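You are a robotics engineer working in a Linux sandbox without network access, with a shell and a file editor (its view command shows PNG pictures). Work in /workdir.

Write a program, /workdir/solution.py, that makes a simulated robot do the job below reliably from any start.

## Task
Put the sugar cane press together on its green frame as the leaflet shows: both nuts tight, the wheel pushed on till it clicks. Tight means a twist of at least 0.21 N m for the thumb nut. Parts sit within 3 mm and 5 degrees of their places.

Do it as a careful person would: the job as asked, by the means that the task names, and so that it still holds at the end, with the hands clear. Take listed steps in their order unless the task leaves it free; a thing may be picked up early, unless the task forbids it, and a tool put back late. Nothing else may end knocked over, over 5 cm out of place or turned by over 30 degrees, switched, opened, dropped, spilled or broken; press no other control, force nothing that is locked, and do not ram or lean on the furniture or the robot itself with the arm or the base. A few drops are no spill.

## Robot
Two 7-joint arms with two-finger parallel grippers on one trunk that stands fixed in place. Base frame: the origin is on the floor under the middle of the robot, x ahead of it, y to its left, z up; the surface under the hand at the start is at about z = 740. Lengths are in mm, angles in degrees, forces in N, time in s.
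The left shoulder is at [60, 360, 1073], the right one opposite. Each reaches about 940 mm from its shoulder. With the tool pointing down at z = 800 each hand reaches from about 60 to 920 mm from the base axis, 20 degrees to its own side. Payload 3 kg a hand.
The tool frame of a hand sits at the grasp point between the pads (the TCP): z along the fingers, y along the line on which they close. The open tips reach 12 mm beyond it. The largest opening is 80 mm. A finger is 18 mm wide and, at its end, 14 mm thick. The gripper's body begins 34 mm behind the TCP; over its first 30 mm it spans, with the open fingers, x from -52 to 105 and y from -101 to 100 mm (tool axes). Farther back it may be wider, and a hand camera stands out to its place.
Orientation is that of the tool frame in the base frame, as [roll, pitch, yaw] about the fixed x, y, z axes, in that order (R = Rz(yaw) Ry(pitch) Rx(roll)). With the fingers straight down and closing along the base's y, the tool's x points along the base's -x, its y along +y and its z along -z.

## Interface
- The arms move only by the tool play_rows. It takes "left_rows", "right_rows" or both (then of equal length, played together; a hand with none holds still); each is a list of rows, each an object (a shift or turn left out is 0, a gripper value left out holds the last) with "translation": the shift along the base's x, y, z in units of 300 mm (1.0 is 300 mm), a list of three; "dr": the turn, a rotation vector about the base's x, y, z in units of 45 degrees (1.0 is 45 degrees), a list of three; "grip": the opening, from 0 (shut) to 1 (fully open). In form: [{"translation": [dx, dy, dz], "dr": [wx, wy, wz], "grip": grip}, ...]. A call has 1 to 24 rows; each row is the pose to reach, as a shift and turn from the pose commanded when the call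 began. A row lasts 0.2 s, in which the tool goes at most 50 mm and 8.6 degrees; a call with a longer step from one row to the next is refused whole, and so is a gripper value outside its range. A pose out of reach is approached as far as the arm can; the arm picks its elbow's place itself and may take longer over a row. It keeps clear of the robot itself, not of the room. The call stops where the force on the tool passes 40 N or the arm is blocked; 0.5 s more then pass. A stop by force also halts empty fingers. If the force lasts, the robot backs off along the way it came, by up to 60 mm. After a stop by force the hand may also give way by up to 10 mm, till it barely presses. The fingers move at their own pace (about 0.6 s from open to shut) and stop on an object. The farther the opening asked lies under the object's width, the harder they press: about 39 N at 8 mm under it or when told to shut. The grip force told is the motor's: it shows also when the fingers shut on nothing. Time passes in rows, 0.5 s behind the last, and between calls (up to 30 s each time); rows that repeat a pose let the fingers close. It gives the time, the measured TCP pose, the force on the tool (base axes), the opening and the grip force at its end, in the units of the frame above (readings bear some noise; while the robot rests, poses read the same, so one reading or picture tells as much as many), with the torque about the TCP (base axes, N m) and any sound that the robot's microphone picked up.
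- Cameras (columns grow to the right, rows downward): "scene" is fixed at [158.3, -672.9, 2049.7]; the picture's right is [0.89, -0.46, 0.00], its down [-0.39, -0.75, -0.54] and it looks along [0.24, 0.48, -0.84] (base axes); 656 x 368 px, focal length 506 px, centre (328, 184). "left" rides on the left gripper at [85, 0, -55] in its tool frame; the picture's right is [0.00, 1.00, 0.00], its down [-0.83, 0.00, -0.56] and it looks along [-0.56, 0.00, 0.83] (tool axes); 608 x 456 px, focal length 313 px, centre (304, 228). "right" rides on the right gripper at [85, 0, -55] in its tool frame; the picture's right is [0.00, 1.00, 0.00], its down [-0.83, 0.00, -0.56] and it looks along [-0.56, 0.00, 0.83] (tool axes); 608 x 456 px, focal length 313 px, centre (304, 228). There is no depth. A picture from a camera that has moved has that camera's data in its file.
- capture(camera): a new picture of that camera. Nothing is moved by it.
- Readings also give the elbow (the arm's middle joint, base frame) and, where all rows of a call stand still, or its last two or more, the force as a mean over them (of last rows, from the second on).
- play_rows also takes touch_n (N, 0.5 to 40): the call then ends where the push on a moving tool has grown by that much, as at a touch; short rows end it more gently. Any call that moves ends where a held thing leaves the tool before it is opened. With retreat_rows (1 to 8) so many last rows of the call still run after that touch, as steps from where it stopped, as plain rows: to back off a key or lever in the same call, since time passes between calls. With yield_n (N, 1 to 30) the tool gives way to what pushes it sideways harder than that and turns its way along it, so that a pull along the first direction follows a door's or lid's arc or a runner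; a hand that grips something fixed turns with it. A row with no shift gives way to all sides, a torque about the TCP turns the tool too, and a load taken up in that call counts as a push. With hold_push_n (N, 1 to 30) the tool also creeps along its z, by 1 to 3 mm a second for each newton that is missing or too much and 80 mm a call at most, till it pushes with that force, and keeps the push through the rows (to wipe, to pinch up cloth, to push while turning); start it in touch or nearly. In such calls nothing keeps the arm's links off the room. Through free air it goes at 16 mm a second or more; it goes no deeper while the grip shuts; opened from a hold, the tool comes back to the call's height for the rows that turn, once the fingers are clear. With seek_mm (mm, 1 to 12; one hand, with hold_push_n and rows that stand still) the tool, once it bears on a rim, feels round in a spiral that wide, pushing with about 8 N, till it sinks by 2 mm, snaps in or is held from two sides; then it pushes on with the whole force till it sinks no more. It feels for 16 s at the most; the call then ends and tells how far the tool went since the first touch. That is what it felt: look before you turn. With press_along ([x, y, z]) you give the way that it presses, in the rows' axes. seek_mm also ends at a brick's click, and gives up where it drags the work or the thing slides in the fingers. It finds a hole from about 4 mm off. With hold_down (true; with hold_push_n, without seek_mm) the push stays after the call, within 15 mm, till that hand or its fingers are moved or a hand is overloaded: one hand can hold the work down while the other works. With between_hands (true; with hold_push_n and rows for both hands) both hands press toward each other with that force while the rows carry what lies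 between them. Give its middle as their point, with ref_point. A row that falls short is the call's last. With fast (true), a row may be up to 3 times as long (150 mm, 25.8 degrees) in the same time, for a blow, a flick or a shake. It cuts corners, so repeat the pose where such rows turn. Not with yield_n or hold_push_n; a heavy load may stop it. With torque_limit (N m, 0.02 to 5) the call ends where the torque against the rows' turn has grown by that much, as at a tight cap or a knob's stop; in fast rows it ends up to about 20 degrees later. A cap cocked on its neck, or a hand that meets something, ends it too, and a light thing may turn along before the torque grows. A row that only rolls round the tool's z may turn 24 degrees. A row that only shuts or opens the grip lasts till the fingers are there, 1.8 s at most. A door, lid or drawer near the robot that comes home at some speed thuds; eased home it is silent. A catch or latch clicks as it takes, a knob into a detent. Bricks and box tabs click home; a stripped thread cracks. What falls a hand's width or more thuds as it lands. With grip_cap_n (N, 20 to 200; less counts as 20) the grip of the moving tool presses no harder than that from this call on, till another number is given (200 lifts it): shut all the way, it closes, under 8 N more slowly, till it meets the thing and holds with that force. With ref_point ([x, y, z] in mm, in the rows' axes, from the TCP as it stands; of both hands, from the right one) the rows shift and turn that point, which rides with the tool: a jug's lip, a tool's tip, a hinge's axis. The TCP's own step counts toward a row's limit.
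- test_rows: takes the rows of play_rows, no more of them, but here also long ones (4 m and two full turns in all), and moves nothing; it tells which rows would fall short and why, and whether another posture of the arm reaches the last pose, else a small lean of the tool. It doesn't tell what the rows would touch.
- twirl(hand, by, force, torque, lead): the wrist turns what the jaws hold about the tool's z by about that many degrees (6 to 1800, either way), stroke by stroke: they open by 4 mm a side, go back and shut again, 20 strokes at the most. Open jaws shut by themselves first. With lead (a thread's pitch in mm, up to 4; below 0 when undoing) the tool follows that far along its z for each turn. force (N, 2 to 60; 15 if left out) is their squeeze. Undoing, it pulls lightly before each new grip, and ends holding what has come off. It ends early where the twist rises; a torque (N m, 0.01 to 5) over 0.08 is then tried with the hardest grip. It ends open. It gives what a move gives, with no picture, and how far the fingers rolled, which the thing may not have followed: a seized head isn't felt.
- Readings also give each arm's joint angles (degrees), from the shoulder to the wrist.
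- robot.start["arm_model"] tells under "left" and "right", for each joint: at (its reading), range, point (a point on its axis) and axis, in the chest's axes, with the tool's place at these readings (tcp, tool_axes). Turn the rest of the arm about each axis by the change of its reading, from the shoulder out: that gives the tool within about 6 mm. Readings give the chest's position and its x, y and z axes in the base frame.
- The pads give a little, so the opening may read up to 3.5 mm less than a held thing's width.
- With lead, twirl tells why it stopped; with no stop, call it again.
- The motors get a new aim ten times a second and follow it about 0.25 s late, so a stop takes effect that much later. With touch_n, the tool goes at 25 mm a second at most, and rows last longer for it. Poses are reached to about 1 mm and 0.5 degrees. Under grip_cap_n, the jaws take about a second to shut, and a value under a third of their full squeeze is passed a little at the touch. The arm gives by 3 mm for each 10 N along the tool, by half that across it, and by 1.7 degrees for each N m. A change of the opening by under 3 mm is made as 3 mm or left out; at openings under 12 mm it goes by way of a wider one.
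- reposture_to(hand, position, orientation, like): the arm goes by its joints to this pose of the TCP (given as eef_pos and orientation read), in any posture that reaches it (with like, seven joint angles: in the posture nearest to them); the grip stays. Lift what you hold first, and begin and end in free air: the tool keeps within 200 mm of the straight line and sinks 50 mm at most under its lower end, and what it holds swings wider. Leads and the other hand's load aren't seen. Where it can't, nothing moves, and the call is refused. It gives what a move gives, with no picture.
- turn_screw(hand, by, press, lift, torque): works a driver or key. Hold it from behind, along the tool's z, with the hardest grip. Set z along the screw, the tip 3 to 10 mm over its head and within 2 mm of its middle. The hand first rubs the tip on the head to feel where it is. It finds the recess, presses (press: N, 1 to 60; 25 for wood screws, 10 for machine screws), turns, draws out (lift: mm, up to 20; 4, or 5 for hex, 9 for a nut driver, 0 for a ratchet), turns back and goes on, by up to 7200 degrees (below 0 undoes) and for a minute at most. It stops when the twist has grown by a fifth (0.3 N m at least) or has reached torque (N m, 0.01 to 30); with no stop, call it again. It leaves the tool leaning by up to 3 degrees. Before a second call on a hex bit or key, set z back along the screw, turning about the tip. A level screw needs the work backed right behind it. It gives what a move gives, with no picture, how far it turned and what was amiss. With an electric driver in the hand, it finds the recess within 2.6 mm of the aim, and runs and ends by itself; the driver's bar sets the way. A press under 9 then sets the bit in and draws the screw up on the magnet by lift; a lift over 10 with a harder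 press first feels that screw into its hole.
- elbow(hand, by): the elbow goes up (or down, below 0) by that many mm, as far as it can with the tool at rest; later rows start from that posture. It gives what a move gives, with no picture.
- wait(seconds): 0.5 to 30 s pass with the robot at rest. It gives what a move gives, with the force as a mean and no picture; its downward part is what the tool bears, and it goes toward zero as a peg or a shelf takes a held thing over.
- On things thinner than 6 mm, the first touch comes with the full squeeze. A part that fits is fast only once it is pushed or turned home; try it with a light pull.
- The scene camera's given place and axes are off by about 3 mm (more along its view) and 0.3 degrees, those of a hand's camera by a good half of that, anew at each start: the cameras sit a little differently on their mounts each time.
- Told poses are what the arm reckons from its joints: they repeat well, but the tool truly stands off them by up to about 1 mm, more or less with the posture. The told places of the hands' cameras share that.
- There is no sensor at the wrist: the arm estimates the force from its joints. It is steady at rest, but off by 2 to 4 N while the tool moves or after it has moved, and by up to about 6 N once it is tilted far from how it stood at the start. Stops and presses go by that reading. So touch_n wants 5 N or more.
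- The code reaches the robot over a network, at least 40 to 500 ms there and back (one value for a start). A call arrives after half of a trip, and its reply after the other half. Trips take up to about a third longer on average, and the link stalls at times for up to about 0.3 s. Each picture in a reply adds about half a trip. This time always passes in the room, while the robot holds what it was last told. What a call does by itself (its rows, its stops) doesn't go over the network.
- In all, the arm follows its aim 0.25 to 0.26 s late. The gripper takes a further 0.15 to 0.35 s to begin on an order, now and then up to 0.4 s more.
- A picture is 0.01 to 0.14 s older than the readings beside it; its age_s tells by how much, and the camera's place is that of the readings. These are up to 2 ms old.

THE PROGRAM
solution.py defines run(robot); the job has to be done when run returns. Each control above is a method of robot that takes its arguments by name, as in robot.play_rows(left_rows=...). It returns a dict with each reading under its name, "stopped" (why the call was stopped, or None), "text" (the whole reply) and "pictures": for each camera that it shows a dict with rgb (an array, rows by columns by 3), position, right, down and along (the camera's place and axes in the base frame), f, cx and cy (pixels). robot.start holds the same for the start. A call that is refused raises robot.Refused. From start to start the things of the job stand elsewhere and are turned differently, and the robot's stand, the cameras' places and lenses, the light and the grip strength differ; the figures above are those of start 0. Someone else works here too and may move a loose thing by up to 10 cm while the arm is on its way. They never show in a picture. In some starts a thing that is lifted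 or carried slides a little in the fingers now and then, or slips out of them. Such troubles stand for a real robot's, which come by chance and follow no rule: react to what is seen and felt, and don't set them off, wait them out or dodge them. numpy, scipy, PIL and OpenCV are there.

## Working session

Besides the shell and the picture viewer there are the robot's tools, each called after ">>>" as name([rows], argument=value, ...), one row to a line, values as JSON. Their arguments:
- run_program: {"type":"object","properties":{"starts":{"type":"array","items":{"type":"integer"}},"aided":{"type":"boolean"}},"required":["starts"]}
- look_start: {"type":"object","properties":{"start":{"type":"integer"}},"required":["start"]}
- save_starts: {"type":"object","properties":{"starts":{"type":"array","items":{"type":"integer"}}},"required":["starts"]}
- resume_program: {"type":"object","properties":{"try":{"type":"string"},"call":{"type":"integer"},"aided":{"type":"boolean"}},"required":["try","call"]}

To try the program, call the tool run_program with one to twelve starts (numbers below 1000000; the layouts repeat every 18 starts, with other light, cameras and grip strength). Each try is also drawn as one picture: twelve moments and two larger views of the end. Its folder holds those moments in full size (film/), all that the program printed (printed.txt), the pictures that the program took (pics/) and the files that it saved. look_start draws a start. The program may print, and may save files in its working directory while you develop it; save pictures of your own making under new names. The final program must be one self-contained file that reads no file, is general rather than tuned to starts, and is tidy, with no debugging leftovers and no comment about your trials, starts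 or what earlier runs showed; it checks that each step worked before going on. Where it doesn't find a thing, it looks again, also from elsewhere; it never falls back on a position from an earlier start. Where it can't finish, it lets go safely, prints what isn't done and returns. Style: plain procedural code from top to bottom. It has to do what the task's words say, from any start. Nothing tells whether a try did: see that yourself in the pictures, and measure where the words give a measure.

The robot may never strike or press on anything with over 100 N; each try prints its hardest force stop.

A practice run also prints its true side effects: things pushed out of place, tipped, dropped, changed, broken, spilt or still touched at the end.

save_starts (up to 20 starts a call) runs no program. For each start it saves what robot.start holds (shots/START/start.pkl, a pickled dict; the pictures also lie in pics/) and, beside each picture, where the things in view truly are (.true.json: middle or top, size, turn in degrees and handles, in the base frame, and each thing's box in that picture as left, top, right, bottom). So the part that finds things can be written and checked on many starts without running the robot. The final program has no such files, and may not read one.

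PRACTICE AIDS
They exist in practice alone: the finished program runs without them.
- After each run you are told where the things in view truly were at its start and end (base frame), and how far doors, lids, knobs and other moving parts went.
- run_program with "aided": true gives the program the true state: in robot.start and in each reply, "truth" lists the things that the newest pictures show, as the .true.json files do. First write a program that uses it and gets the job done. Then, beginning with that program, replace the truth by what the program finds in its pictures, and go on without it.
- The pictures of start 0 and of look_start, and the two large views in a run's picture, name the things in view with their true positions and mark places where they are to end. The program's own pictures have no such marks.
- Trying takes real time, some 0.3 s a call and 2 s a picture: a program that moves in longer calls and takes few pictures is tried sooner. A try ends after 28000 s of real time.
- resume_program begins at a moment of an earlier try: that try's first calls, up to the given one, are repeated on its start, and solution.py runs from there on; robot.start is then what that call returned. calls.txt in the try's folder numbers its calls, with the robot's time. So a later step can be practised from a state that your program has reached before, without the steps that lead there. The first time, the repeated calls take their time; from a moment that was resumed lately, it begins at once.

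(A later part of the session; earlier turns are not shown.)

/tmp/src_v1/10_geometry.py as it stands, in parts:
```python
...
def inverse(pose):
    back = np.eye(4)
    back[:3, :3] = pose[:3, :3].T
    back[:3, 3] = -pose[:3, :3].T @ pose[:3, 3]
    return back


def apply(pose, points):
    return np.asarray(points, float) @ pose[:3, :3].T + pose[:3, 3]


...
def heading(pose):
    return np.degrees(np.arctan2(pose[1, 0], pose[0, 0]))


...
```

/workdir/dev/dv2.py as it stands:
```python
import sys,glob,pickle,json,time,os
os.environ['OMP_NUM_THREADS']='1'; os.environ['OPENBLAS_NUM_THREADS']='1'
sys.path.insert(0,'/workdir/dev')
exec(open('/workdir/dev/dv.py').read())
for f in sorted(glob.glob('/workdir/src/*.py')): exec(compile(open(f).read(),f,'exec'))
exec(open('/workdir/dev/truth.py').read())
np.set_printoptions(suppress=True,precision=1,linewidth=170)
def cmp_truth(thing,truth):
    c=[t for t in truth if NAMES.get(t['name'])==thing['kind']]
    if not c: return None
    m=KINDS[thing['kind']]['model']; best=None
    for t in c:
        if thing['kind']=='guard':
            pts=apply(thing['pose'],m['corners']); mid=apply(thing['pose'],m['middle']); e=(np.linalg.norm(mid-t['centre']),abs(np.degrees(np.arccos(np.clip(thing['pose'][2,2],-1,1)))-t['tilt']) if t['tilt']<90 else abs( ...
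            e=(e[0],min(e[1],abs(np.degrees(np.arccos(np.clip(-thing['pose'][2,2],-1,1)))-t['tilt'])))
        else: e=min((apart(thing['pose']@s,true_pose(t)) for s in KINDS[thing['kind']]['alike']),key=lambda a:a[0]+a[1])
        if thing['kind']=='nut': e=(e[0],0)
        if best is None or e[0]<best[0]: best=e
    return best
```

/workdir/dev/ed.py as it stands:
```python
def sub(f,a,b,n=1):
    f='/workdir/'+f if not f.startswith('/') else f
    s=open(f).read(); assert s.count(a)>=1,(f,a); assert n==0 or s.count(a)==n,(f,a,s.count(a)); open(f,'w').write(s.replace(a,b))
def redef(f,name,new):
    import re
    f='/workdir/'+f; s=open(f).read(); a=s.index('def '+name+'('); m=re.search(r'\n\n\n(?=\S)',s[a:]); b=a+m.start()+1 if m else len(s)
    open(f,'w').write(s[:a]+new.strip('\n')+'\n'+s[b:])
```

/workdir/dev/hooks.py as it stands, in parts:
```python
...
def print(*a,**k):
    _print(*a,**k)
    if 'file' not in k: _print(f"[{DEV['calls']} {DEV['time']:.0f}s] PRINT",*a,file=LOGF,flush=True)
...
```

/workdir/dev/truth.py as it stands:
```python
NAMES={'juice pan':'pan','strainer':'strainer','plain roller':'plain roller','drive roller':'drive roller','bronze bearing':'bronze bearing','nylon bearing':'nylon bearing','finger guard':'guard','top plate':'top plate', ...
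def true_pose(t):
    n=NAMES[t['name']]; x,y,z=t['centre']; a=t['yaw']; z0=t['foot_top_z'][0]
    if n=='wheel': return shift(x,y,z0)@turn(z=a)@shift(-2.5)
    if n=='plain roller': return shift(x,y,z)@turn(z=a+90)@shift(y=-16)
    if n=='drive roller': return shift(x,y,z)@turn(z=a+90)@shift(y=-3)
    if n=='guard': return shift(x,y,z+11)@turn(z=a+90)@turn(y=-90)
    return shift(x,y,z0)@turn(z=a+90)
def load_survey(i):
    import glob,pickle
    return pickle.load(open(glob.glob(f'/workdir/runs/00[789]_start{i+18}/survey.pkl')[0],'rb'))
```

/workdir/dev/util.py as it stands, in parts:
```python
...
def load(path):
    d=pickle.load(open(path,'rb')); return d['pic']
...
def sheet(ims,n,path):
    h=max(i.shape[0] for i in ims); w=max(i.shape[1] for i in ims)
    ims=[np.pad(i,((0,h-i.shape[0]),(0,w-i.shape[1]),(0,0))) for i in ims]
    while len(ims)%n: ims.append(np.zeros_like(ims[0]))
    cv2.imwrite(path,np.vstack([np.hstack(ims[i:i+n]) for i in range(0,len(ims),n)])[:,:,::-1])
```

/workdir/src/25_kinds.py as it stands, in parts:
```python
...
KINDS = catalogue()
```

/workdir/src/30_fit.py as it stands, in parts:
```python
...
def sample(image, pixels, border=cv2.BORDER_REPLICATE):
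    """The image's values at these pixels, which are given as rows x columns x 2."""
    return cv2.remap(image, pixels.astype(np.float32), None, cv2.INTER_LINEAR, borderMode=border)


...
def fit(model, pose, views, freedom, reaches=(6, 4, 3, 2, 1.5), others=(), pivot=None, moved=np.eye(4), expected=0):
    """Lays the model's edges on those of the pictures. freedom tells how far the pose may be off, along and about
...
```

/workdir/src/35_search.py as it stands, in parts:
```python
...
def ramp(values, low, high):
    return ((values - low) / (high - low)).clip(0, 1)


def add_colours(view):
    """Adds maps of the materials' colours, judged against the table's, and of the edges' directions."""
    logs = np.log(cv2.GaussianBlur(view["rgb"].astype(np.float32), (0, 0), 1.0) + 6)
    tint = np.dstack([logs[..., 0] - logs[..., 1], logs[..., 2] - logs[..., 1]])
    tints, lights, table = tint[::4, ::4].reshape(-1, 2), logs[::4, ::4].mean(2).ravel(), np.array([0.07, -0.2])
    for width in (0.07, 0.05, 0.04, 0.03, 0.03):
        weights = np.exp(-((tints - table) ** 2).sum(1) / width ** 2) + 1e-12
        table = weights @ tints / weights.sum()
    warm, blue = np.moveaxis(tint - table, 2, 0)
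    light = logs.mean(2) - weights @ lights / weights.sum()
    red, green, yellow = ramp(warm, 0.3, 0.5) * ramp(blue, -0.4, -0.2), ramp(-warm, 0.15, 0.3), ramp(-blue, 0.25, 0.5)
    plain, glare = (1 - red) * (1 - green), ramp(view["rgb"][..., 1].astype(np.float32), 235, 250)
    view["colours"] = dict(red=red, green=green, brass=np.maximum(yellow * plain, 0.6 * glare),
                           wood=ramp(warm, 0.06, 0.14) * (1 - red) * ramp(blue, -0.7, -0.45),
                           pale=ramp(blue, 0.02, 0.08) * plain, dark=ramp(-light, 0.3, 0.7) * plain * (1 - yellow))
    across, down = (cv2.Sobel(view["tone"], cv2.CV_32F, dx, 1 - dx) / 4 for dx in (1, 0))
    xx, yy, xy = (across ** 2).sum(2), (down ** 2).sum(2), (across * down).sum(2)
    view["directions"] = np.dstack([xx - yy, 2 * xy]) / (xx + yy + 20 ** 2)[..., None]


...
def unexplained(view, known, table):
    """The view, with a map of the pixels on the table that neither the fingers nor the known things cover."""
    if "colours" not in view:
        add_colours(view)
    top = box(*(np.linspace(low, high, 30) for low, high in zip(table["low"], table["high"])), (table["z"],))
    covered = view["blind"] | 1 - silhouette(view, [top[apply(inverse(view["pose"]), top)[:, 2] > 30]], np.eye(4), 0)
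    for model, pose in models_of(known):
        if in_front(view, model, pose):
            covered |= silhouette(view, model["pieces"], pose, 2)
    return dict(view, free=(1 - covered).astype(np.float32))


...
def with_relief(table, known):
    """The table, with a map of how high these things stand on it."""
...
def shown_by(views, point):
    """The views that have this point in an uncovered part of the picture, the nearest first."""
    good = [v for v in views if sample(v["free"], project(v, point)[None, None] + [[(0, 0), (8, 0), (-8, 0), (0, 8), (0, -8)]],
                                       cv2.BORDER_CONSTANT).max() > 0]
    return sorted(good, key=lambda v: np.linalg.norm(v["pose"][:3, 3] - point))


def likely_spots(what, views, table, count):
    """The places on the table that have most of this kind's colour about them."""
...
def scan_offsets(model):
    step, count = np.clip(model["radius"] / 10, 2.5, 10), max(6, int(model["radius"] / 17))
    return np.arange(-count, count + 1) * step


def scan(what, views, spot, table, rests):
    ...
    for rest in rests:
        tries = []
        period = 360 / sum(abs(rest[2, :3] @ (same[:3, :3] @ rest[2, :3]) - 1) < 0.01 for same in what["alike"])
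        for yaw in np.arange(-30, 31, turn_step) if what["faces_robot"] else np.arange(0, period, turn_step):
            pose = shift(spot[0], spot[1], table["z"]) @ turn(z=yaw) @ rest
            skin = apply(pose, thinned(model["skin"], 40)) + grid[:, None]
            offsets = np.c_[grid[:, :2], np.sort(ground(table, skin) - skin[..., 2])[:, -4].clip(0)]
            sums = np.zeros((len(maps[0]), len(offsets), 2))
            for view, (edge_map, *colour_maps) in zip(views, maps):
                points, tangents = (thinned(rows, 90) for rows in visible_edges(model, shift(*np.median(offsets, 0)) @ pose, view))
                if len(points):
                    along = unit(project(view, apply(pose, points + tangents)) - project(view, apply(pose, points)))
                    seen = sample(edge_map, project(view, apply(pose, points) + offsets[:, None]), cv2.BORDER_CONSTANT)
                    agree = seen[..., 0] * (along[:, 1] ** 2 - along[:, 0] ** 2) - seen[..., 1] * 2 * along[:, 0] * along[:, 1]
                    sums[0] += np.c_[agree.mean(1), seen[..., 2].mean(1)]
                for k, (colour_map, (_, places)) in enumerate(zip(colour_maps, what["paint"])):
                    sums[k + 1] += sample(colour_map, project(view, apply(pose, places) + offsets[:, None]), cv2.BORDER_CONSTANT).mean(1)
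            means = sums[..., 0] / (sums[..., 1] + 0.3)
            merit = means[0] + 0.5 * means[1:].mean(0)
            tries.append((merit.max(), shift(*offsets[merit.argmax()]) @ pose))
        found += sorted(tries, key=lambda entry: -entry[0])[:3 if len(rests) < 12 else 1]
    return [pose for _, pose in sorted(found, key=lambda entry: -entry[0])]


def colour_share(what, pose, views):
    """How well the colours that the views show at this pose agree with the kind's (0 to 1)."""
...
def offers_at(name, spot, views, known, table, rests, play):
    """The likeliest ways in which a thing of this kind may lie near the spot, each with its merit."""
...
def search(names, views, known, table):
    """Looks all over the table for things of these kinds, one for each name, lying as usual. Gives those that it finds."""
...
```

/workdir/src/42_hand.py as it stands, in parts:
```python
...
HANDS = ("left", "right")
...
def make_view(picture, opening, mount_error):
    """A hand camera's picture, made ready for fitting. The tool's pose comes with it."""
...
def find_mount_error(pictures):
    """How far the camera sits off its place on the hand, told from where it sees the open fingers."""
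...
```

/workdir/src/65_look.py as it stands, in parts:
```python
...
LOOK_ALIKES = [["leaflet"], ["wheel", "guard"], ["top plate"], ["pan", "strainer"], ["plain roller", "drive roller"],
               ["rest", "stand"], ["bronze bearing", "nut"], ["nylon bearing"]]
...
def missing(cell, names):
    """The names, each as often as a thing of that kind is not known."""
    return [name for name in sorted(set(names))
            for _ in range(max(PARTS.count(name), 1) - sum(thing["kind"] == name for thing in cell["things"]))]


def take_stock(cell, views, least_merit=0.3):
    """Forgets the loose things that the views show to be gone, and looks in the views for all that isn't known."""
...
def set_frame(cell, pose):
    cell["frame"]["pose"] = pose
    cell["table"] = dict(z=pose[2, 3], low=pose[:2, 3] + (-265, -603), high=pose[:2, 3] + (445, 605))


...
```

```bash
cd /workdir && grep -n "found\|PLAN\|PRINT" runs/023_start57/log.txt | cut -c1-130 | head -60; ls runs/023_start57/*.pkl | tr '\n' ' '
```

```text
1:[12 18s] found leaflet [962.8 144.8 739.6] 0.8
2:[12 18s] found guard [ 883.8 -387.6  759.9] 0.79
3:[12 18s] found wheel [ 629.  -205.1  739.3] 0.79
4:[12 18s] found top plate [ 468.8 -304.3  739.2] 0.73
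5:[12 18s] found strainer [498.6 438.9 739.3] 0.7
6:[12 18s] found pan [506.4 254.1 739. ] 0.7
7:[12 18s] found plain roller [653.5 363.4 775.5] 0.57
8:[12 18s] found drive roller [729.  342.5 775.4] 0.54
9:[12 18s] found stand [ 749.5 -289.4  739.3] 0.73
10:[12 18s] found rest [691.6 353.1 739.4] 0.63
11:[12 18s] found nut [712.9 158.  739.5] 0.72
12:[12 18s] found nut [510.  126.1 739.4] 0.72
13:[12 18s] found bronze bearing [795.   50.4 739.2] 0.67
14:[12 18s] found bronze bearing [ 763.5 -173.4  739.5] 0.57
15:[12 18s] found nylon bearing [752.1 -78.7 739.3] 0.73
16:[12 18s] found nylon bearing [777.6 -20.2 739.2] 0.66
17:[12 18s] PLAN nut l#11 c4.2 o14 b110 t15 ASIDE l#11 c8.6 o14 b110 t15 cpu63
26:[36 86s] PLAN pan l#2 c2.2 o14 b110 t0 > l#2 c2.2 o14 b110 t0 cpu95
44:[62 153s] PLAN strainer l#2 c1.8 o34 b110 t0 > l#2 c4.2 o34 b110 t18 cpu111
60:[92 208s] PLAN plain roller l#2 c1.9 o14 b110 t15 > l#2 c2.3 o14 b110 t0 cpu130
76:[120 264s] PLAN bronze bearing r#52 c1.7 o14 b110 t0 > r#52 c3.2 o14 b110 t0 cpu151
96:[153 333s] PLAN bronze bearing l#52 c2.6 o14 b110 t0 > l#52 c2.9 o14 b110 t0 cpu174
112:[181 389s] PLAN drive roller l#2 c1.7 o14 b110 t0 > l#2 c1.7 o14 b110 t0 cpu193
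126:[207 437s] PLAN nylon bearing r#10 c2.7 o14 b110 t0 > r#10 c6.3 o14 b110 t0 cpu208
144:[238 496s] PLAN wheel r#4 c2.1 o14 b110 t0 ASIDE r#4 c6.3 o14 b110 t0 cpu234
153:[260 546s] PRINT Setback: the nylon bearing could not be fitted from where it lay.
154:[260 546s] PLAN wheel r#1 c2.0 o14 b110 t0 ASIDE r#1 c6.1 o14 b110 t0 cpu255
162:[275 587s] PRINT Setback: the nylon bearing could not be fitted from where it lay.
163:[275 587s] PLAN wheel r#1 c2.0 o14 b110 t0 ASIDE r#1 c6.1 o14 b110 t0 cpu276
171:[289 626s] PRINT Setback: the nylon bearing could not be fitted from where it lay.
172:[289 626s] PLAN wheel r#1 c2.0 o14 b110 t0 ASIDE r#1 c6.1 o14 b110 t0 cpu297
180:[303 664s] PRINT Setback: the nylon bearing could not be fitted from where it lay.
181:[303 664s] PLAN wheel r#1 c2.0 o14 b110 t0 ASIDE r#1 c6.1 o14 b110 t0 cpu319
190:[317 705s] PRINT Setback: the nylon bearing could not be fitted from where it lay.
191:[317 705s] PLAN wheel r#1 c2.0 o14 b110 t0 ASIDE r#1 c6.1 o14 b110 t0 cpu342
200:[333 748s] PRINT Setback: the nylon bearing could not be fitted from where it lay.
201:[333 748s] PLAN wheel r#1 c2.0 o14 b110 t0 ASIDE r#1 c6.1 o14 b110 t0 cpu366
210:[347 789s] PRINT Setback: the nylon bearing could not be fitted from where it lay.
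211:[347 789s] PLAN wheel r#1 c2.0 o14 b110 t0 ASIDE r#1 c6.1 o14 b110 t0 cpu387
220:[363 831s] PRINT Setback: the nylon bearing could not be fitted from where it lay.
221:[363 831s] PLAN wheel r#1 c2.0 o14 b110 t0 ASIDE r#1 c6.1 o14 b110 t0 cpu410
229:[377 872s] PRINT Setback: the nylon bearing could not be fitted from where it lay.
230:[377 872s] PLAN wheel r#1 c2.0 o14 b110 t0 ASIDE r#1 c6.1 o14 b110 t0 cpu432
238:[391 912s] PRINT Setback: the nylon bearing could not be fitted from where it lay.
239:[392 916s] PRINT Not done: nylon bearing, guard, top plate, nut, nut, wheel.
runs/023_start57/h021.pkl runs/023_start57/h031.pkl runs/023_start57/h045.pkl runs/023_start57/h050.pkl runs/023_start57/h052.pkl runs/023_start57/h054.pkl runs/023_start57/h057.pkl runs/023_start57/h072.pkl runs/023_start57/h080.pkl runs/023_start57/h082.pkl runs/023_start57/h085.pkl runs/023_start57/h102.pkl runs/023_start57/h110.pkl runs/023_start57/h112.pkl runs/023_start57/h115.pkl runs/023_start57/h131.pkl runs/023_start57/h140.pkl runs/023_start57/h142.pkl runs/023_start57/h145.pkl runs/023_start57/h147.pkl runs/023_start57/h163.pkl runs/023_start57/h171.pkl runs/023_start57/h173.pkl runs/023_start57/h176.pkl runs/023_start57/h191.pkl runs/023_start57/h199.pkl runs/023_start57/h202.pkl runs/023_start57/h218.pkl runs/023_start57/h227.pkl runs/023_start57/h229.pkl runs/023_start57/h231.pkl runs/023_start57/h233.pkl runs/023_start57/h248.pkl runs/023_start57/h255.pkl runs/023_start57/h269.pkl runs/023_start57/h270.pkl runs/023_start57/h283.pkl runs/023_start57/h284.pkl runs/023_start57/h297.pkl runs/023_start57/h298.pkl runs/023_start57/h311.pkl runs/023_start57/h312.pkl runs/023_start57/h325.pkl runs/023_start57/h328.pkl runs/023_start57/h341.pkl runs/023_start57/h342.pkl runs/023_start57/h355.pkl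 runs/023_start57/h358.pkl runs/023_start57/h371.pkl runs/023_start57/h372.pkl runs/023_start57/h385.pkl runs/023_start57/h386.pkl 
```

```bash
cd /workdir && cat dev/t_st.py; grep -n "found\|PLAN\|PRINT\|RUMM" runs/023_start70/log.txt | cut -c1-130 | head -70
```

```text
exec(open('/workdir/dev/t_plan.py').read().split("if __name__")[0])
i=int(sys.argv[1]); name=sys.argv[2]
cell=mkcell(i); thing=[t for t in cell['things'] if t['kind']==name][0]
later,seat=at_its_turn(cell,thing)
F=cell['frame']['pose']; print('frame',F[:3,3],heading(F))
for t in later['things']: print(t['kind'],apply(inverse(F),t['pose'][:3,3]).round(),round(heading(inverse(F)@t['pose'])),end='; ')
print()
for tag,S in (('pick',pick_stations(later,thing)),('put',seat_stations(later,thing,seat))):
    print(tag,[desc(s)+f" q{s['lifted'][[3,4,5]].round()}" for s in list(cheapest(S).values())[:14]])
1:[12 18s] found wheel [ 605.9 -320.2  739.6] 0.78
2:[12 18s] found guard [ 636.  -142.5  795.5] 0.77
3:[12 18s] found top plate [ 459.4 -366.8  739.5] 0.7
4:[12 18s] found strainer [515.  355.3 739.7] 0.68
5:[12 18s] found pan [485.3 192.7 739.7] 0.67
6:[12 18s] found plain roller [696.  245.  775.8] 0.59
7:[12 18s] found drive roller [778.9 257.2 775.8] 0.41
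8:[12 18s] found stand [ 749.8 -339.2  739.8] 0.66
9:[12 18s] found rest [734.8 250.4 739.9] 0.62
10:[12 18s] found nut [675.7 119.3 739.9] 0.73
11:[12 18s] found bronze bearing [ 822.4 -254.   739.8] 0.63
12:[12 18s] found nut [479.4 -78.5 739.9] 0.52
13:[12 18s] found bronze bearing [456.4  74.5 739.8] 0.51
14:[12 18s] found nylon bearing [603.2 161.2 740. ] 0.55
15:[12 18s] found nylon bearing [1081.9   67.2  739.8] 0.39
16:[12 18s] PLAN guard r#2 c1.7 o14 b110 t6 ASIDE r#2 c7.6 o14 b110 t0 cpu52
24:[36 85s] PRINT Setback: the guard is not where it was put.
29:[43 95s] RUMMAGE guard [ -10.5 -545.5   23.3] up [ 1. -0.  0.] 0.74 true[ 0.3 -0.1  1.5] tilt90 36s
30:[43 95s] PLAN nut l#0 c4.1 o14 b110 t0 ASIDE l#0 c7.4 o14 b110 t0 cpu110
38:[65 158s] PLAN pan l#2 c2.3 o14 b110 t0 > l#2 c2.3 o14 b110 t0 cpu153
64:[99 236s] PLAN strainer l#2 c1.8 o34 b110 t0 > l#2 c4.2 o34 b110 t18 cpu172
82:[130 297s] PLAN plain roller l#2 c1.7 o14 b110 t15 > l#2 c2.3 o14 b110 t0 cpu191
96:[156 349s] PLAN bronze bearing r#17 c1.7 o14 b110 t0 > r#17 c3.0 o14 b110 t0 cpu211
112:[185 413s] PLAN bronze bearing r#52 c2.1 o14 b110 t0 > r#52 c2.8 o14 b110 t0 cpu231
126:[212 467s] PLAN drive roller l#2 c1.7 o14 b110 t0 > l#2 c1.7 o14 b110 t0 cpu247
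142:[241 520s] PLAN nylon bearing l#10 c1.8 o14 b110 t0 > l#10 c5.8 o14 b110 t0 cpu259
158:[267 564s] PLAN nut l#0 c2.3 o14 b110 t0 ASIDE l#0 c5.8 o14 b110 t0 cpu286
166:[283 608s] PRINT Setback: the nylon bearing could not be fitted from where it lay.
167:[283 608s] PLAN nut l#0 c2.3 o14 b110 t0 ASIDE l#0 c5.8 o14 b110 t0 cpu307
175:[300 652s] PRINT Setback: the nylon bearing could not be fitted from where it lay.
176:[300 652s] PLAN nut l#1 c2.4 o14 b110 t0 ASIDE l#1 c5.8 o14 b110 t0 cpu331
185:[316 696s] PRINT Setback: the nylon bearing could not be fitted from where it lay.
186:[316 696s] PLAN nut l#0 c2.4 o14 b110 t0 ASIDE l#0 c5.8 o14 b110 t0 cpu355
195:[334 745s] PRINT Setback: the nylon bearing could not be fitted from where it lay.
196:[334 745s] PLAN nut l#0 c2.4 o14 b110 t0 ASIDE l#0 c5.8 o14 b110 t0 cpu380
205:[351 790s] PRINT Setback: the nylon bearing could not be fitted from where it lay.
206:[351 790s] PLAN nut l#0 c2.3 o14 b110 t0 ASIDE l#0 c5.8 o14 b110 t0 cpu404
215:[366 833s] PRINT Setback: the nylon bearing could not be fitted from where it lay.
216:[366 833s] PLAN nut l#0 c2.3 o14 b110 t0 ASIDE l#0 c5.8 o14 b110 t0 cpu427
225:[382 876s] PRINT Setback: the nylon bearing could not be fitted from where it lay.
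226:[382 876s] PLAN nut l#0 c2.3 o14 b110 t0 ASIDE l#0 c5.8 o14 b110 t0 cpu450
234:[397 919s] PRINT Setback: the nylon bearing could not be fitted from where it lay.
235:[397 919s] PLAN nut l#1 c2.4 o14 b110 t0 ASIDE l#1 c5.8 o14 b110 t0 cpu474
243:[411 960s] PRINT Setback: the nylon bearing could not be fitted from where it lay.
244:[411 960s] PLAN nut l#0 c2.3 o14 b110 t0 ASIDE l#0 c5.8 o14 b110 t0 cpu498
253:[429 1009s] PRINT Setback: the nylon bearing could not be fitted from where it lay.
254:[430 1012s] PRINT Not done: nylon bearing, guard, top plate, nut, nut, wheel.
```

```bash
cd /workdir && ls runs/023_start70/pics | head -14; cat dev/sh.py; python - <<'E'
exec(open('/workdir/dev/dv2.py').read())
for i in range(18):
    th=pickle.load(open(f'/workdir/dev/known{i}.pkl','rb')); F=th[0]['pose']
    L=[t for t in th if t['kind']=='leaflet']
    far=max((apply(inverse(F),t['pose'][:3,3])[0],t['kind']) for t in th if t['kind']!='leaflet')
    print(i,F[:2,3],round(heading(F)),[(apply(inverse(F),t['pose'][:3,3]).round(),round(heading(t['pose']))) for t in L],(L[0]['pose'][:2,3]-F[:2,3]).round(),round(far[0]),far[1])
E
```

```text
000_left.json
000_left.png
000_right.json
000_right.png
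000_scene.json
000_scene.png
003_right.json
003_right.png
006_right.json
006_right.png
008_right.json
008_right.png
012_left.json
012_left.png
import sys,glob,cv2,numpy as np
sys.path.insert(0,'/workdir/dev')
from util import sheet
d=glob.glob(f'/workdir/runs/{sys.argv[1]}*')[0]; n=int(sys.argv[2]); sc=float(sys.argv[3])
ims=[]
for k in sys.argv[4:]:
    im=cv2.resize(cv2.imread(f'{d}/v{int(k):03d}.jpg')[:,:,::-1],None,fx=sc,fy=sc,interpolation=cv2.INTER_AREA).copy(); cv2.putText(im,k,(5,18),0,.6,(255,255,0),2); ims.append(im)
sheet(ims,n,'/tmp/a.png')
0 [615.   39.1] 0 [(array([278., -91.,  -0.]), 1)] [278. -90.] 89 drive roller
1 [514.5 -10.8] 0 [(array([302., -47.,   1.]), 0)] [302. -48.] 161 guard
2 [514.6 -10.6] 0 [(array([274.,  69.,   1.]), -3)] [275.  67.] 171 guard
3 [662.1  43.1] 0 [(array([301., 100.,   1.]), -7)] [300. 100.] 220 guard
4 [563.7  -9.1] 0 [(array([290., -50.,   1.]), 5)] [290. -50.] 116 stand
5 [ 513.6 -111.6] 0 [(array([300.,  67.,   1.]), -6)] [300.  66.] 277 guard
6 [513.8 -58.4] 0 [(array([282., -17.,   1.]), 8)] [282. -17.] 180 guard
7 [564.9 -12.1] 0 [(array([282., 136.,   1.]), 3)] [283. 134.] 184 guard
8 [614.3 -10. ] 0 [(array([314.,  44.,   0.]), -1)] [313.  45.] 180 guard
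9 [566.   89.7] 0 [(array([309., -71.,   0.]), 1)] [309. -71.] 190 guard
10 [563.9  38. ] 0 [(array([292., -25.,   0.]), 10)] [292. -25.] 107 nut
11 [563.9 -58.7] 0 [(array([232., -77.,   0.]), -1)] [233. -77.] 229 guard
12 [664.1 -10.6] 0 [(array([263.,  12.,   1.]), 0)] [263.  10.] 234 guard
13 [514.4  39.9] 0 [(array([296.,  67.,  -0.]), -5)] [296.  68.] 245 guard
14 [464.1  91.4] 0 [(array([313.,  57.,   1.]), 5)] [313.  57.] 187 bronze bearing
15 [515.1 -11.3] 0 [(array([308.,  87.,   1.]), 4)] [307.  88.] 293 bronze bearing
16 [665.4  -9.7] 0 [(array([306.,  34.,   0.]), -7)] [306.  34.] 157 bronze bearing
17 [464.9  90.2] 0 [(array([297., -45.,   0.]), 1)] [296. -48.] 128 bronze bearing
```

```bash
cd /workdir && python - <<'E'
import sys,cv2,numpy as np
sys.path.insert(0,'dev')
from util import sheet
import glob
fs=sorted(glob.glob('runs/023_start70/pics/*.png'))[3:8]
print(fs)
sheet([cv2.imread(f)[::-1,::-1,::-1].copy() for f in fs],3,'/tmp/a.png')
E
cat runs/023_start70/pics/003_right.json; head -14 runs/023_start70/calls.txt | cut -c1-200
```

```text
['runs/023_start70/pics/003_right.png', 'runs/023_start70/pics/006_right.png', 'runs/023_start70/pics/008_right.png', 'runs/023_start70/pics/012_left.png', 'runs/023_start70/pics/014_left.png']
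{"position": [465.6, 0.6, 1271.4], "right": [0.0003, 1.0, 0.0036], "down": [0.9847, -0.0009, 0.1747], "along": [0.1747, 0.0034, -0.9847], "f": 313.2, "cx": 304.0, "cy": 228.0, "age_s": 0.091}1 2.4 s reposture_to
2 4.8 s reposture_to
3 4.9 s capture
4 8.0 s reposture_to
5 8.1 s capture
6 10.3 s reposture_to
7 10.4 s capture
8 13.5 s reposture_to
9 15.8 s reposture_to
10 15.9 s capture
11 18.1 s reposture_to
12 18.2 s capture
13 51.1 s reposture_to
14 52.5 s play_rows
```

View /tmp/a.png

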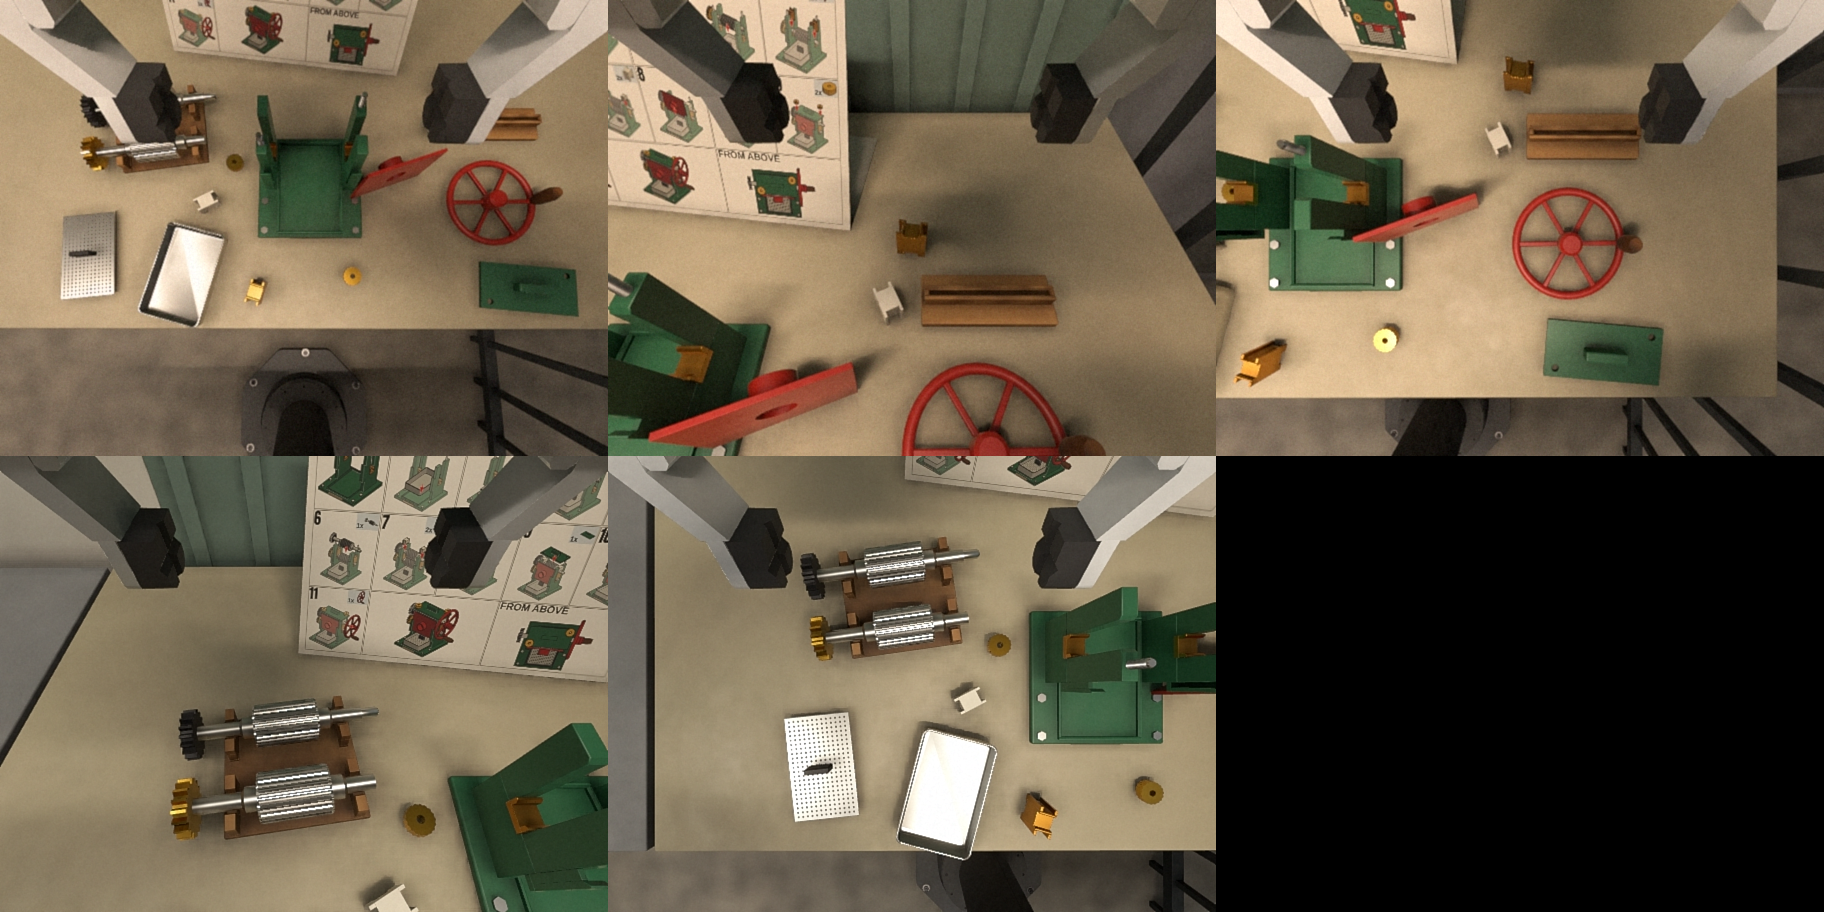

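```bash
cd /workdir && cat > dev/t_survey.py <<'E'
exec(open('/workdir/dev/dv2.py').read())
def pic(f):
    d=json.load(open(f[:-4]+'.json')); d['rgb']=cv2.imread(f)[:,:,::-1].copy(); return d
def survey_views(run):
    d=glob.glob(f'/workdir/runs/{run}*')[0]; fs=[f for f in sorted(glob.glob(d+'/pics/*.png')) if 'scene' not in f]
    me={h:find_mount_error([pic(f'{d}/pics/000_{h}.png')]) for h in HANDS}
    return [make_view(pic(f),80,me[f.split('_')[-1][:-4]]) for f in fs[2:7]]
FOUND=[]
def LOGFIT(cell,tag,thing,pose,share,view,arm=None): FOUND.append((thing['kind'],round(share,2)))
def offline_survey(run):
    views=survey_views(run)
    cell=dict(arms={},things=[],fallen=set(),table=dict(z=740.0, low=(200, -520), high=(900, 520)))
    found=search(['frame'],views[:1],[],dict(cell['table'],low=(200,-350),high=(900,350)))
    cell["frame"] = dict(found[0], seated=True); cell.update(things=[cell["frame"]], lost=dict(cell["frame"], kind=None)); set_frame(cell, found[0]["pose"])
    set_frame(cell, fit(KINDS["frame"]["model"], found[0]["pose"], views, np.array([8, 8, 8, 0.1, 0.1, 3]))[0])
    return cell,views
if __name__=='__main__':
    for run in sys.argv[1:]:
        FOUND.clear(); cell,views=offline_survey(run); t0=time.time(); take_stock(cell,views)
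        print(run,len(FOUND),'missing',missing(cell,[n for g in LOOK_ALIKES for n in g]),'leaflet',[m for k,m in FOUND if k=='leaflet'],'low',[(k,m) for k,m in FOUND if m<.5],f'{time.time()-t0:.0f}s',flush=True)
E
python - <<'E'
exec(open('/workdir/dev/t_survey.py').read().split("if __name__")[0])
cell,views=offline_survey('023_start70')
known,table=cell['things'],with_relief(cell['table'],[])
vs=[unexplained(v,known,table) for v in views]
for spot in likely_spots(KINDS['leaflet'],vs,table,8):
    of=offers_at('leaflet',spot,vs,known,table,KINDS['leaflet']['rests'],.5)
    print(spot,[(o['pose'][:2,3].round(),round(heading(o['pose'])),round(o['merit'],2),round(colour_share(KINDS['leaflet'],o['pose'],shown_by(vs,spot)[:3]),2)) for o in of])
print(scan_offsets(KINDS['leaflet']['model']))
from util import sheet
sheet([(255*np.dstack([v['colours']['pale']*v['free']]*3)).astype(np.uint8)[::-1,::-1].copy() for v in vs],3,'/tmp/a.png')
E
```

```text
[483.  191.4 769.8] [(array([623., 312.]), 10, np.float64(0.02), np.float64(0.15)), (array([624., 323.]), 6, np.float64(0.02), np.float64(0.14)), (array([380., 103.]), -19, np.float64(0.09), np.float64(0.38))]
[415.  199.4 769.8] [(array([536., 109.]), -6, np.float64(0.04), np.float64(0.21)), (array([487., 330.]), 5, np.float64(0.04), np.float64(0.25)), (array([558., 334.]), 19, np.float64(0.09), np.float64(0.31))]
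[507.  347.4 769.8] [(array([416., 225.]), -15, np.float64(0.11), np.float64(0.45)), (array([497., 267.]), -13, np.float64(0.12), np.float64(0.48)), (array([428., 224.]), -21, np.float64(0.07), np.float64(0.4))]
[547.  179.4 769.8] [(array([418., 250.]), -12, np.float64(0.08), np.float64(0.36)), (array([530., 290.]), -10, np.float64(0.15), np.float64(0.48)), (array([417., 230.]), -15, np.float64(0.11), np.float64(0.41))]
[759.  255.4 769.8] [(array([901., 189.]), 10, np.float64(0.28), np.float64(0.44)), (array([889., 232.]), 8, np.float64(0.18), np.float64(0.3)), (array([896., 219.]), 10, np.float64(0.16), np.float64(0.32))]
[455.  251.4 769.8] [(array([585., 160.]), -6, np.float64(0.07), np.float64(0.28)), (array([585., 324.]), 9, np.float64(0.06), np.float64(0.24)), (array([585., 311.]), 13, np.float64(0.04), np.float64(0.2))]
[1003.   139.4  769.8] [(array([972.,  25.]), -8, np.float64(0.28), np.float64(0.25)), (array([972.,  25.]), -8, np.float64(0.28), np.float64(0.25)), (array([978.,  22.]), -9, np.float64(0.22), np.float64(0.27))]
[695.  243.4 769.8] [(array([777., 164.]), -6, np.float64(0.04), np.float64(0.18)), (array([783., 384.]), 7, np.float64(0.0), np.float64(0.08)), (array([785., 384.]), 8, np.float64(0.0), np.float64(0.1))]
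[-150. -140. -130. -120. -110. -100.  -90.  -80.  -70.  -60.  -50.  -40.  -30.  -20.  -10.    0.   10.   20.   30.   40.   50.   60.   70.   80.   90.  100.  110.  120.
  130.  140.  150.]
```

View /tmp/a.png

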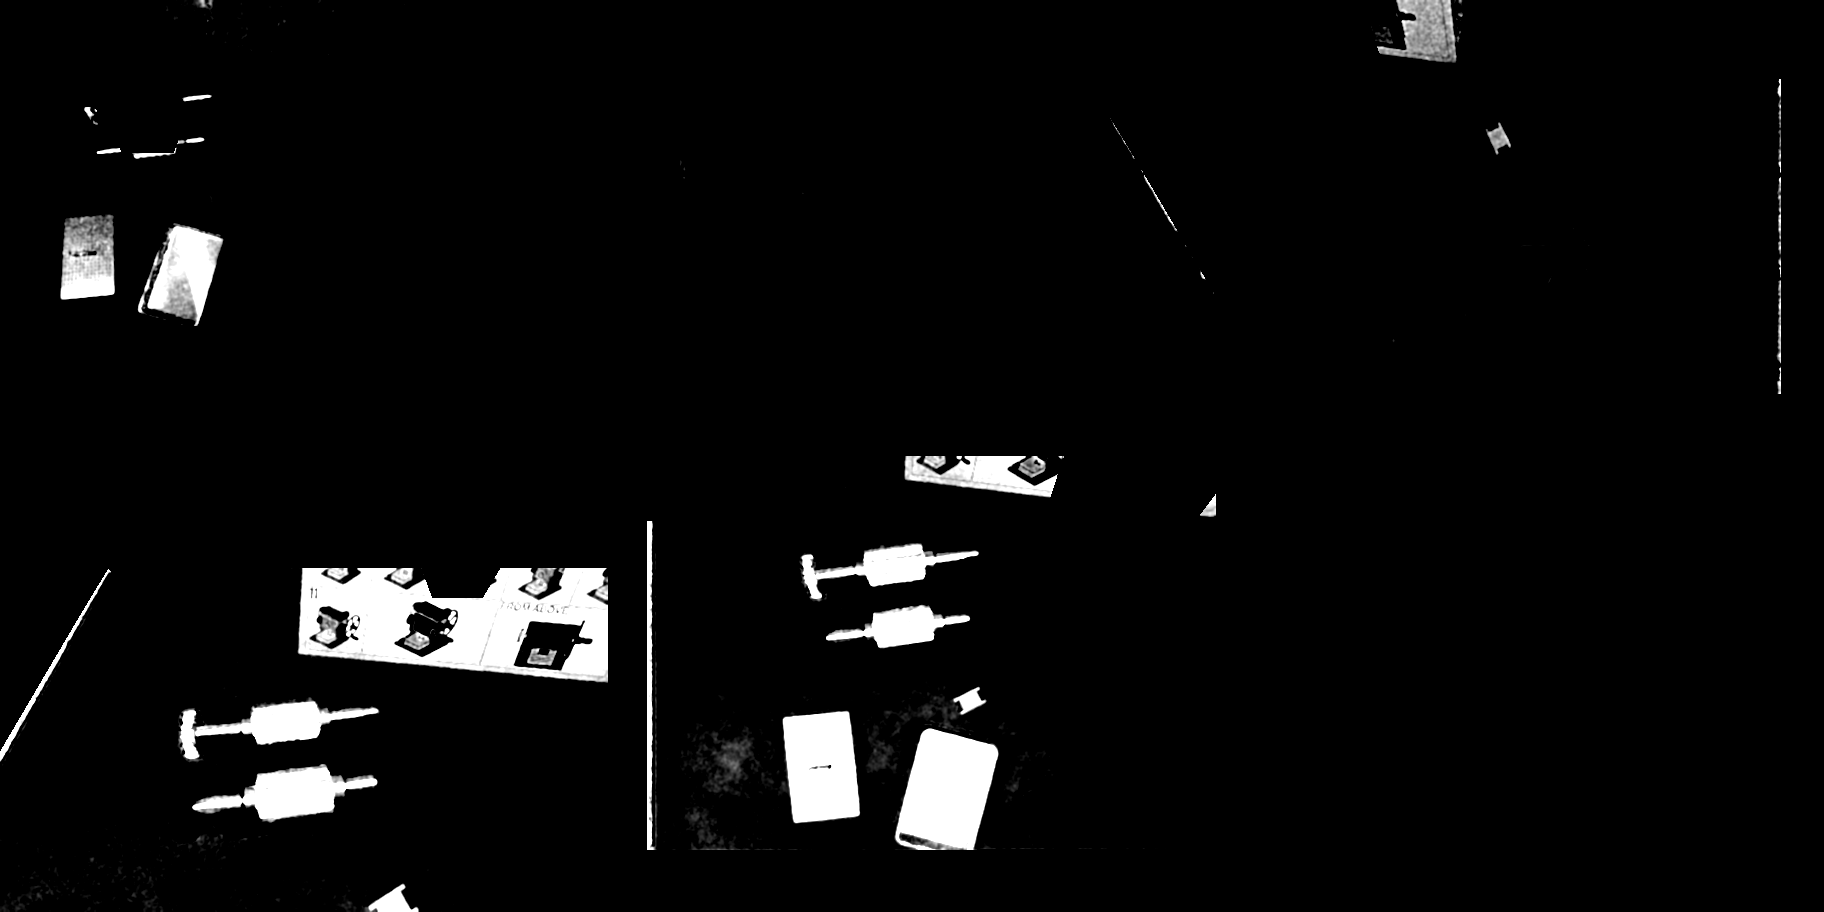

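```bash
cd /workdir && cat > /tmp/t.py <<'E'
exec(open('/workdir/dev/t_survey.py').read().split("if __name__")[0])
np.set_printoptions(precision=2)
for run in sys.argv[1:]:
  cell,views=offline_survey(run)
  for v in views:
    v=unexplained(v,cell['things'],cell['table'])
    logs = np.log(cv2.GaussianBlur(v["rgb"].astype(np.float32), (0, 0), 1.0) + 6)
    tint = np.dstack([logs[..., 0] - logs[..., 1], logs[..., 2] - logs[..., 1]])
    tints, table = tint[::4, ::4].reshape(-1, 2), np.array([0.07, -0.2])
    for width in (0.07, 0.05, 0.04, 0.03, 0.03):
        weights = np.exp(-((tints - table) ** 2).sum(1) / width ** 2) + 1e-12
        table = weights @ tints / weights.sum()
    fr=tint[v['free']>0]
    print(run,'mode',table,'median',np.median(fr,0),'quart',np.percentile(fr[:,1],[25,75]))
E
python /tmp/t.py 023_start70 023_start57 023_start56 023_start63 023_start71 023_start51 022_start41 022_start49 022_start50
```

```text
023_start70 mode [ 0.14 -0.18] median [ 0.15 -0.27] quart [-0.28 -0.24]
023_start70 mode [ 0.13 -0.17] median [ 0.16 -0.27] quart [-0.28 -0.26]
023_start70 mode [ 0.15 -0.23] median [ 0.16 -0.27] quart [-0.28 -0.25]
023_start70 mode [ 0.1  -0.24] median [ 0.1  -0.24] quart [-0.25 -0.22]
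023_start70 mode [ 0.1  -0.23] median [ 0.1  -0.23] quart [-0.24 -0.21]
023_start57 mode [ 0.03 -0.14] median [ 0.03 -0.14] quart [-0.15 -0.13]
023_start57 mode [ 0.03 -0.14] median [ 0.03 -0.14] quart [-0.15 -0.13]
023_start57 mode [ 0.03 -0.13] median [ 0.03 -0.13] quart [-0.14 -0.12]
023_start57 mode [ 0.08 -0.17] median [ 0.08 -0.17] quart [-0.18 -0.13]
023_start57 mode [ 0.08 -0.17] median [ 0.08 -0.16] quart [-0.17 -0.14]
023_start56 mode [ 0.08 -0.18] median [ 0.08 -0.18] quart [-0.19 -0.15]
023_start56 mode [ 0.08 -0.18] median [ 0.08 -0.18] quart [-0.19 -0.17]
023_start56 mode [ 0.08 -0.18] median [ 0.08 -0.18] quart [-0.19 -0.17]
023_start56 mode [ 0.06 -0.16] median [ 0.06 -0.15] quart [-0.17 -0.1 ]
023_start56 mode [ 0.06 -0.15] median [ 0.06 -0.14] quart [-0.17 -0.12]
023_start63 mode [ 0.11 -0.22] median [ 0.11 -0.22] quart [-0.24 -0.2 ]
023_start63 mode [ 0.11 -0.23] median [ 0.11 -0.22] quart [-0.24 -0.2 ]
023_start63 mode [ 0.11 -0.22] median [ 0.11 -0.22] quart [-0.24 -0.21]
023_start63 mode [ 0.05 -0.21] median [ 0.05 -0.21] quart [-0.22 -0.17]
023_start63 mode [ 0.05 -0.2 ] median [ 0.05 -0.19] quart [-0.21 -0.16]
023_start71 mode [ 0.07 -0.23] median [ 0.07 -0.22] quart [-0.25 -0.2 ]
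023_start71 mode [ 0.07 -0.23] median [ 0.07 -0.23] quart [-0.25 -0.2 ]
023_start71 mode [ 0.07 -0.22] median [ 0.07 -0.23] quart [-0.25 -0.21]
023_start71 mode [ 0.08 -0.24] median [ 0.08 -0.24] quart [-0.26 -0.22]
023_start71 mode [ 0.08 -0.24] median [ 0.08 -0.23] quart [-0.26 -0.22]
023_start51 mode [ 0.02 -0.22] median [ 0.02 -0.21] quart [-0.23 -0.2 ]
023_start51 mode [ 0.01 -0.22] median [ 0.02 -0.22] quart [-0.23 -0.2 ]
023_start51 mode [ 0.01 -0.22] median [ 0.01 -0.22] quart [-0.23 -0.2 ]
023_start51 mode [ 0.1  -0.25] median [ 0.1  -0.25] quart [-0.26 -0.21]
023_start51 mode [ 0.1  -0.24] median [ 0.1  -0.24] quart [-0.26 -0.22]
022_start41 mode [ 0.09 -0.15] median [ 0.09 -0.15] quart [-0.17 -0.13]
022_start41 mode [ 0.09 -0.16] median [ 0.09 -0.15] quart [-0.16 -0.14]
022_start41 mode [ 0.09 -0.15] median [ 0.09 -0.15] quart [-0.16 -0.14]
022_start41 mode [ 0.08 -0.15] median [ 0.07 -0.15] quart [-0.16 -0.1 ]
022_start41 mode [ 0.08 -0.15] median [ 0.08 -0.14] quart [-0.16 -0.12]
022_start49 mode [ 0.03 -0.15] median [ 0.03 -0.15] quart [-0.16 -0.13]
022_start49 mode [ 0.03 -0.15] median [ 0.03 -0.14] quart [-0.16 -0.12]
022_start49 mode [ 0.03 -0.15] median [ 0.03 -0.15] quart [-0.16 -0.14]
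022_start49 mode [ 0.06 -0.17] median [ 0.06 -0.17] quart [-0.18 -0.09]
022_start49 mode [ 0.06 -0.16] median [ 0.06 -0.16] quart [-0.18 -0.14]
022_start50 mode [ 0.12 -0.22] median [ 0.11 -0.22] quart [-0.23 -0.2 ]
022_start50 mode [ 0.11 -0.22] median [ 0.11 -0.22] quart [-0.23 -0.21]
022_start50 mode [ 0.12 -0.22] median [ 0.12 -0.22] quart [-0.23 -0.21]
022_start50 mode [ 0.06 -0.2 ] median [ 0.05 -0.2 ] quart [-0.21 -0.17]
022_start50 mode [ 0.06 -0.19] median [ 0.06 -0.19] quart [-0.21 -0.17]
```

```bash
cd /workdir && python - <<'E'
exec(open('dev/ed.py').read())
redef('src/35_search.py','add_colours','''
def colour_maps(view, bare):
    """Maps of the materials' colours, judged against the table's, which is the commonest one of the bare pixels."""
    logs = np.log(cv2.GaussianBlur(view["rgb"].astype(np.float32), (0, 0), 1.0) + 6)
    tint = np.dstack([logs[..., 0] - logs[..., 1], logs[..., 2] - logs[..., 1]])
    bare = bare if bare.mean() > 0.05 else view["blind"] == 0
    tints, lights = tint[bare][::13], logs[bare][::13].mean(1)
    table = np.median(tints, axis=0)
    for width in (0.05, 0.04, 0.03, 0.03):
        weights = np.exp(-((tints - table) ** 2).sum(1) / width ** 2) + 1e-12
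        table = weights @ tints / weights.sum()
    warm, blue = np.moveaxis(tint - table, 2, 0)
    light = logs.mean(2) - weights @ lights / weights.sum()
    red, green, yellow = ramp(warm, 0.3, 0.5) * ramp(blue, -0.4, -0.2), ramp(-warm, 0.15, 0.3), ramp(-blue, 0.25, 0.5)
    plain, glare = (1 - red) * (1 - green), ramp(view["rgb"][..., 1].astype(np.float32), 235, 250)
    return dict(red=red, green=green, brass=np.maximum(yellow * plain, 0.6 * glare),
                wood=ramp(warm, 0.06, 0.14) * (1 - red) * ramp(blue, -0.7, -0.45),
                pale=ramp(blue, 0.02, 0.08) * plain, dark=ramp(-light, 0.3, 0.7) * plain * (1 - yellow))


def edge_directions(view):
    across, down = (cv2.Sobel(view["tone"], cv2.CV_32F, dx, 1 - dx) / 4 for dx in (1, 0))
    xx, yy, xy = (across ** 2).sum(2), (down ** 2).sum(2), (across * down).sum(2)
    return np.dstack([xx - yy, 2 * xy]) / (xx + yy + 20 ** 2)[..., None]
''')
sub('src/35_search.py','''    """The view, with a map of the pixels on the table that neither the fingers nor the known things cover."""
    if "colours" not in view:
        add_colours(view)
''','''    """The view, with maps of its colours, its edges, and the pixels on the table that neither fingers nor known things cover."""
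''')
sub('src/35_search.py','return dict(view, free=(1 - covered).astype(np.float32))','return dict(view, free=(1 - covered).astype(np.float32), colours=colour_maps(view, covered == 0), directions=edge_directions(view))')
sub('src/35_search.py','for view, (edge_map, *colour_maps) in zip(views, maps):','for view, (edge_map, *paint_maps) in zip(views, maps):')
sub('src/35_search.py','for k, (colour_map, (_, places)) in enumerate(zip(colour_maps, what["paint"])):','for k, (paint_map, (_, places)) in enumerate(zip(paint_maps, what["paint"])):')
sub('src/35_search.py','sums[k + 1] += sample(colour_map,','sums[k + 1] += sample(paint_map,')
E
(python dev/t_survey.py 023_start70 023_start57 023_start56 023_start63 023_start71 020_start37 020_start38 020_start39 > /tmp/o1.txt 2>&1 & python dev/t_survey.py 023_start51 022_start41 022_start49 022_start50 019_start36 019_start40 019_start43 > /tmp/o2.txt 2>&1; wait); cat /tmp/o1.txt /tmp/o2.txt | sed 's/np.float64//g'
```

```text
023_start70 16 missing [] leaflet [(0.74)] low [] 38s
023_start57 16 missing [] leaflet [(0.8)] low [] 29s
023_start56 16 missing [] leaflet [(0.76)] low [('drive roller', (0.45))] 40s
023_start63 16 missing [] leaflet [(0.77)] low [] 36s
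023_start71 16 missing [] leaflet [(0.82)] low [] 43s
020_start37 16 missing [] leaflet [(0.77)] low [('drive roller', (0.49))] 39s
020_start38 16 missing [] leaflet [(0.68)] low [] 39s
020_start39 16 missing [] leaflet [(0.7)] low [] 31s
023_start51 16 missing [] leaflet [(0.81)] low [('drive roller', (0.47))] 41s
022_start41 16 missing [] leaflet [(0.69)] low [('drive roller', (0.46)), ('plain roller', (0.42))] 36s
022_start49 16 missing [] leaflet [(0.82)] low [] 34s
022_start50 16 missing [] leaflet [(0.93)] low [('drive roller', (0.47))] 40s
019_start36 16 missing [] leaflet [(0.85)] low [] 41s
019_start40 16 missing [] leaflet [(0.8)] low [('plain roller', (0.48)), ('drive roller', (0.39))] 39s
019_start43 16 missing [] leaflet [(0.86)] low [] 39s
```

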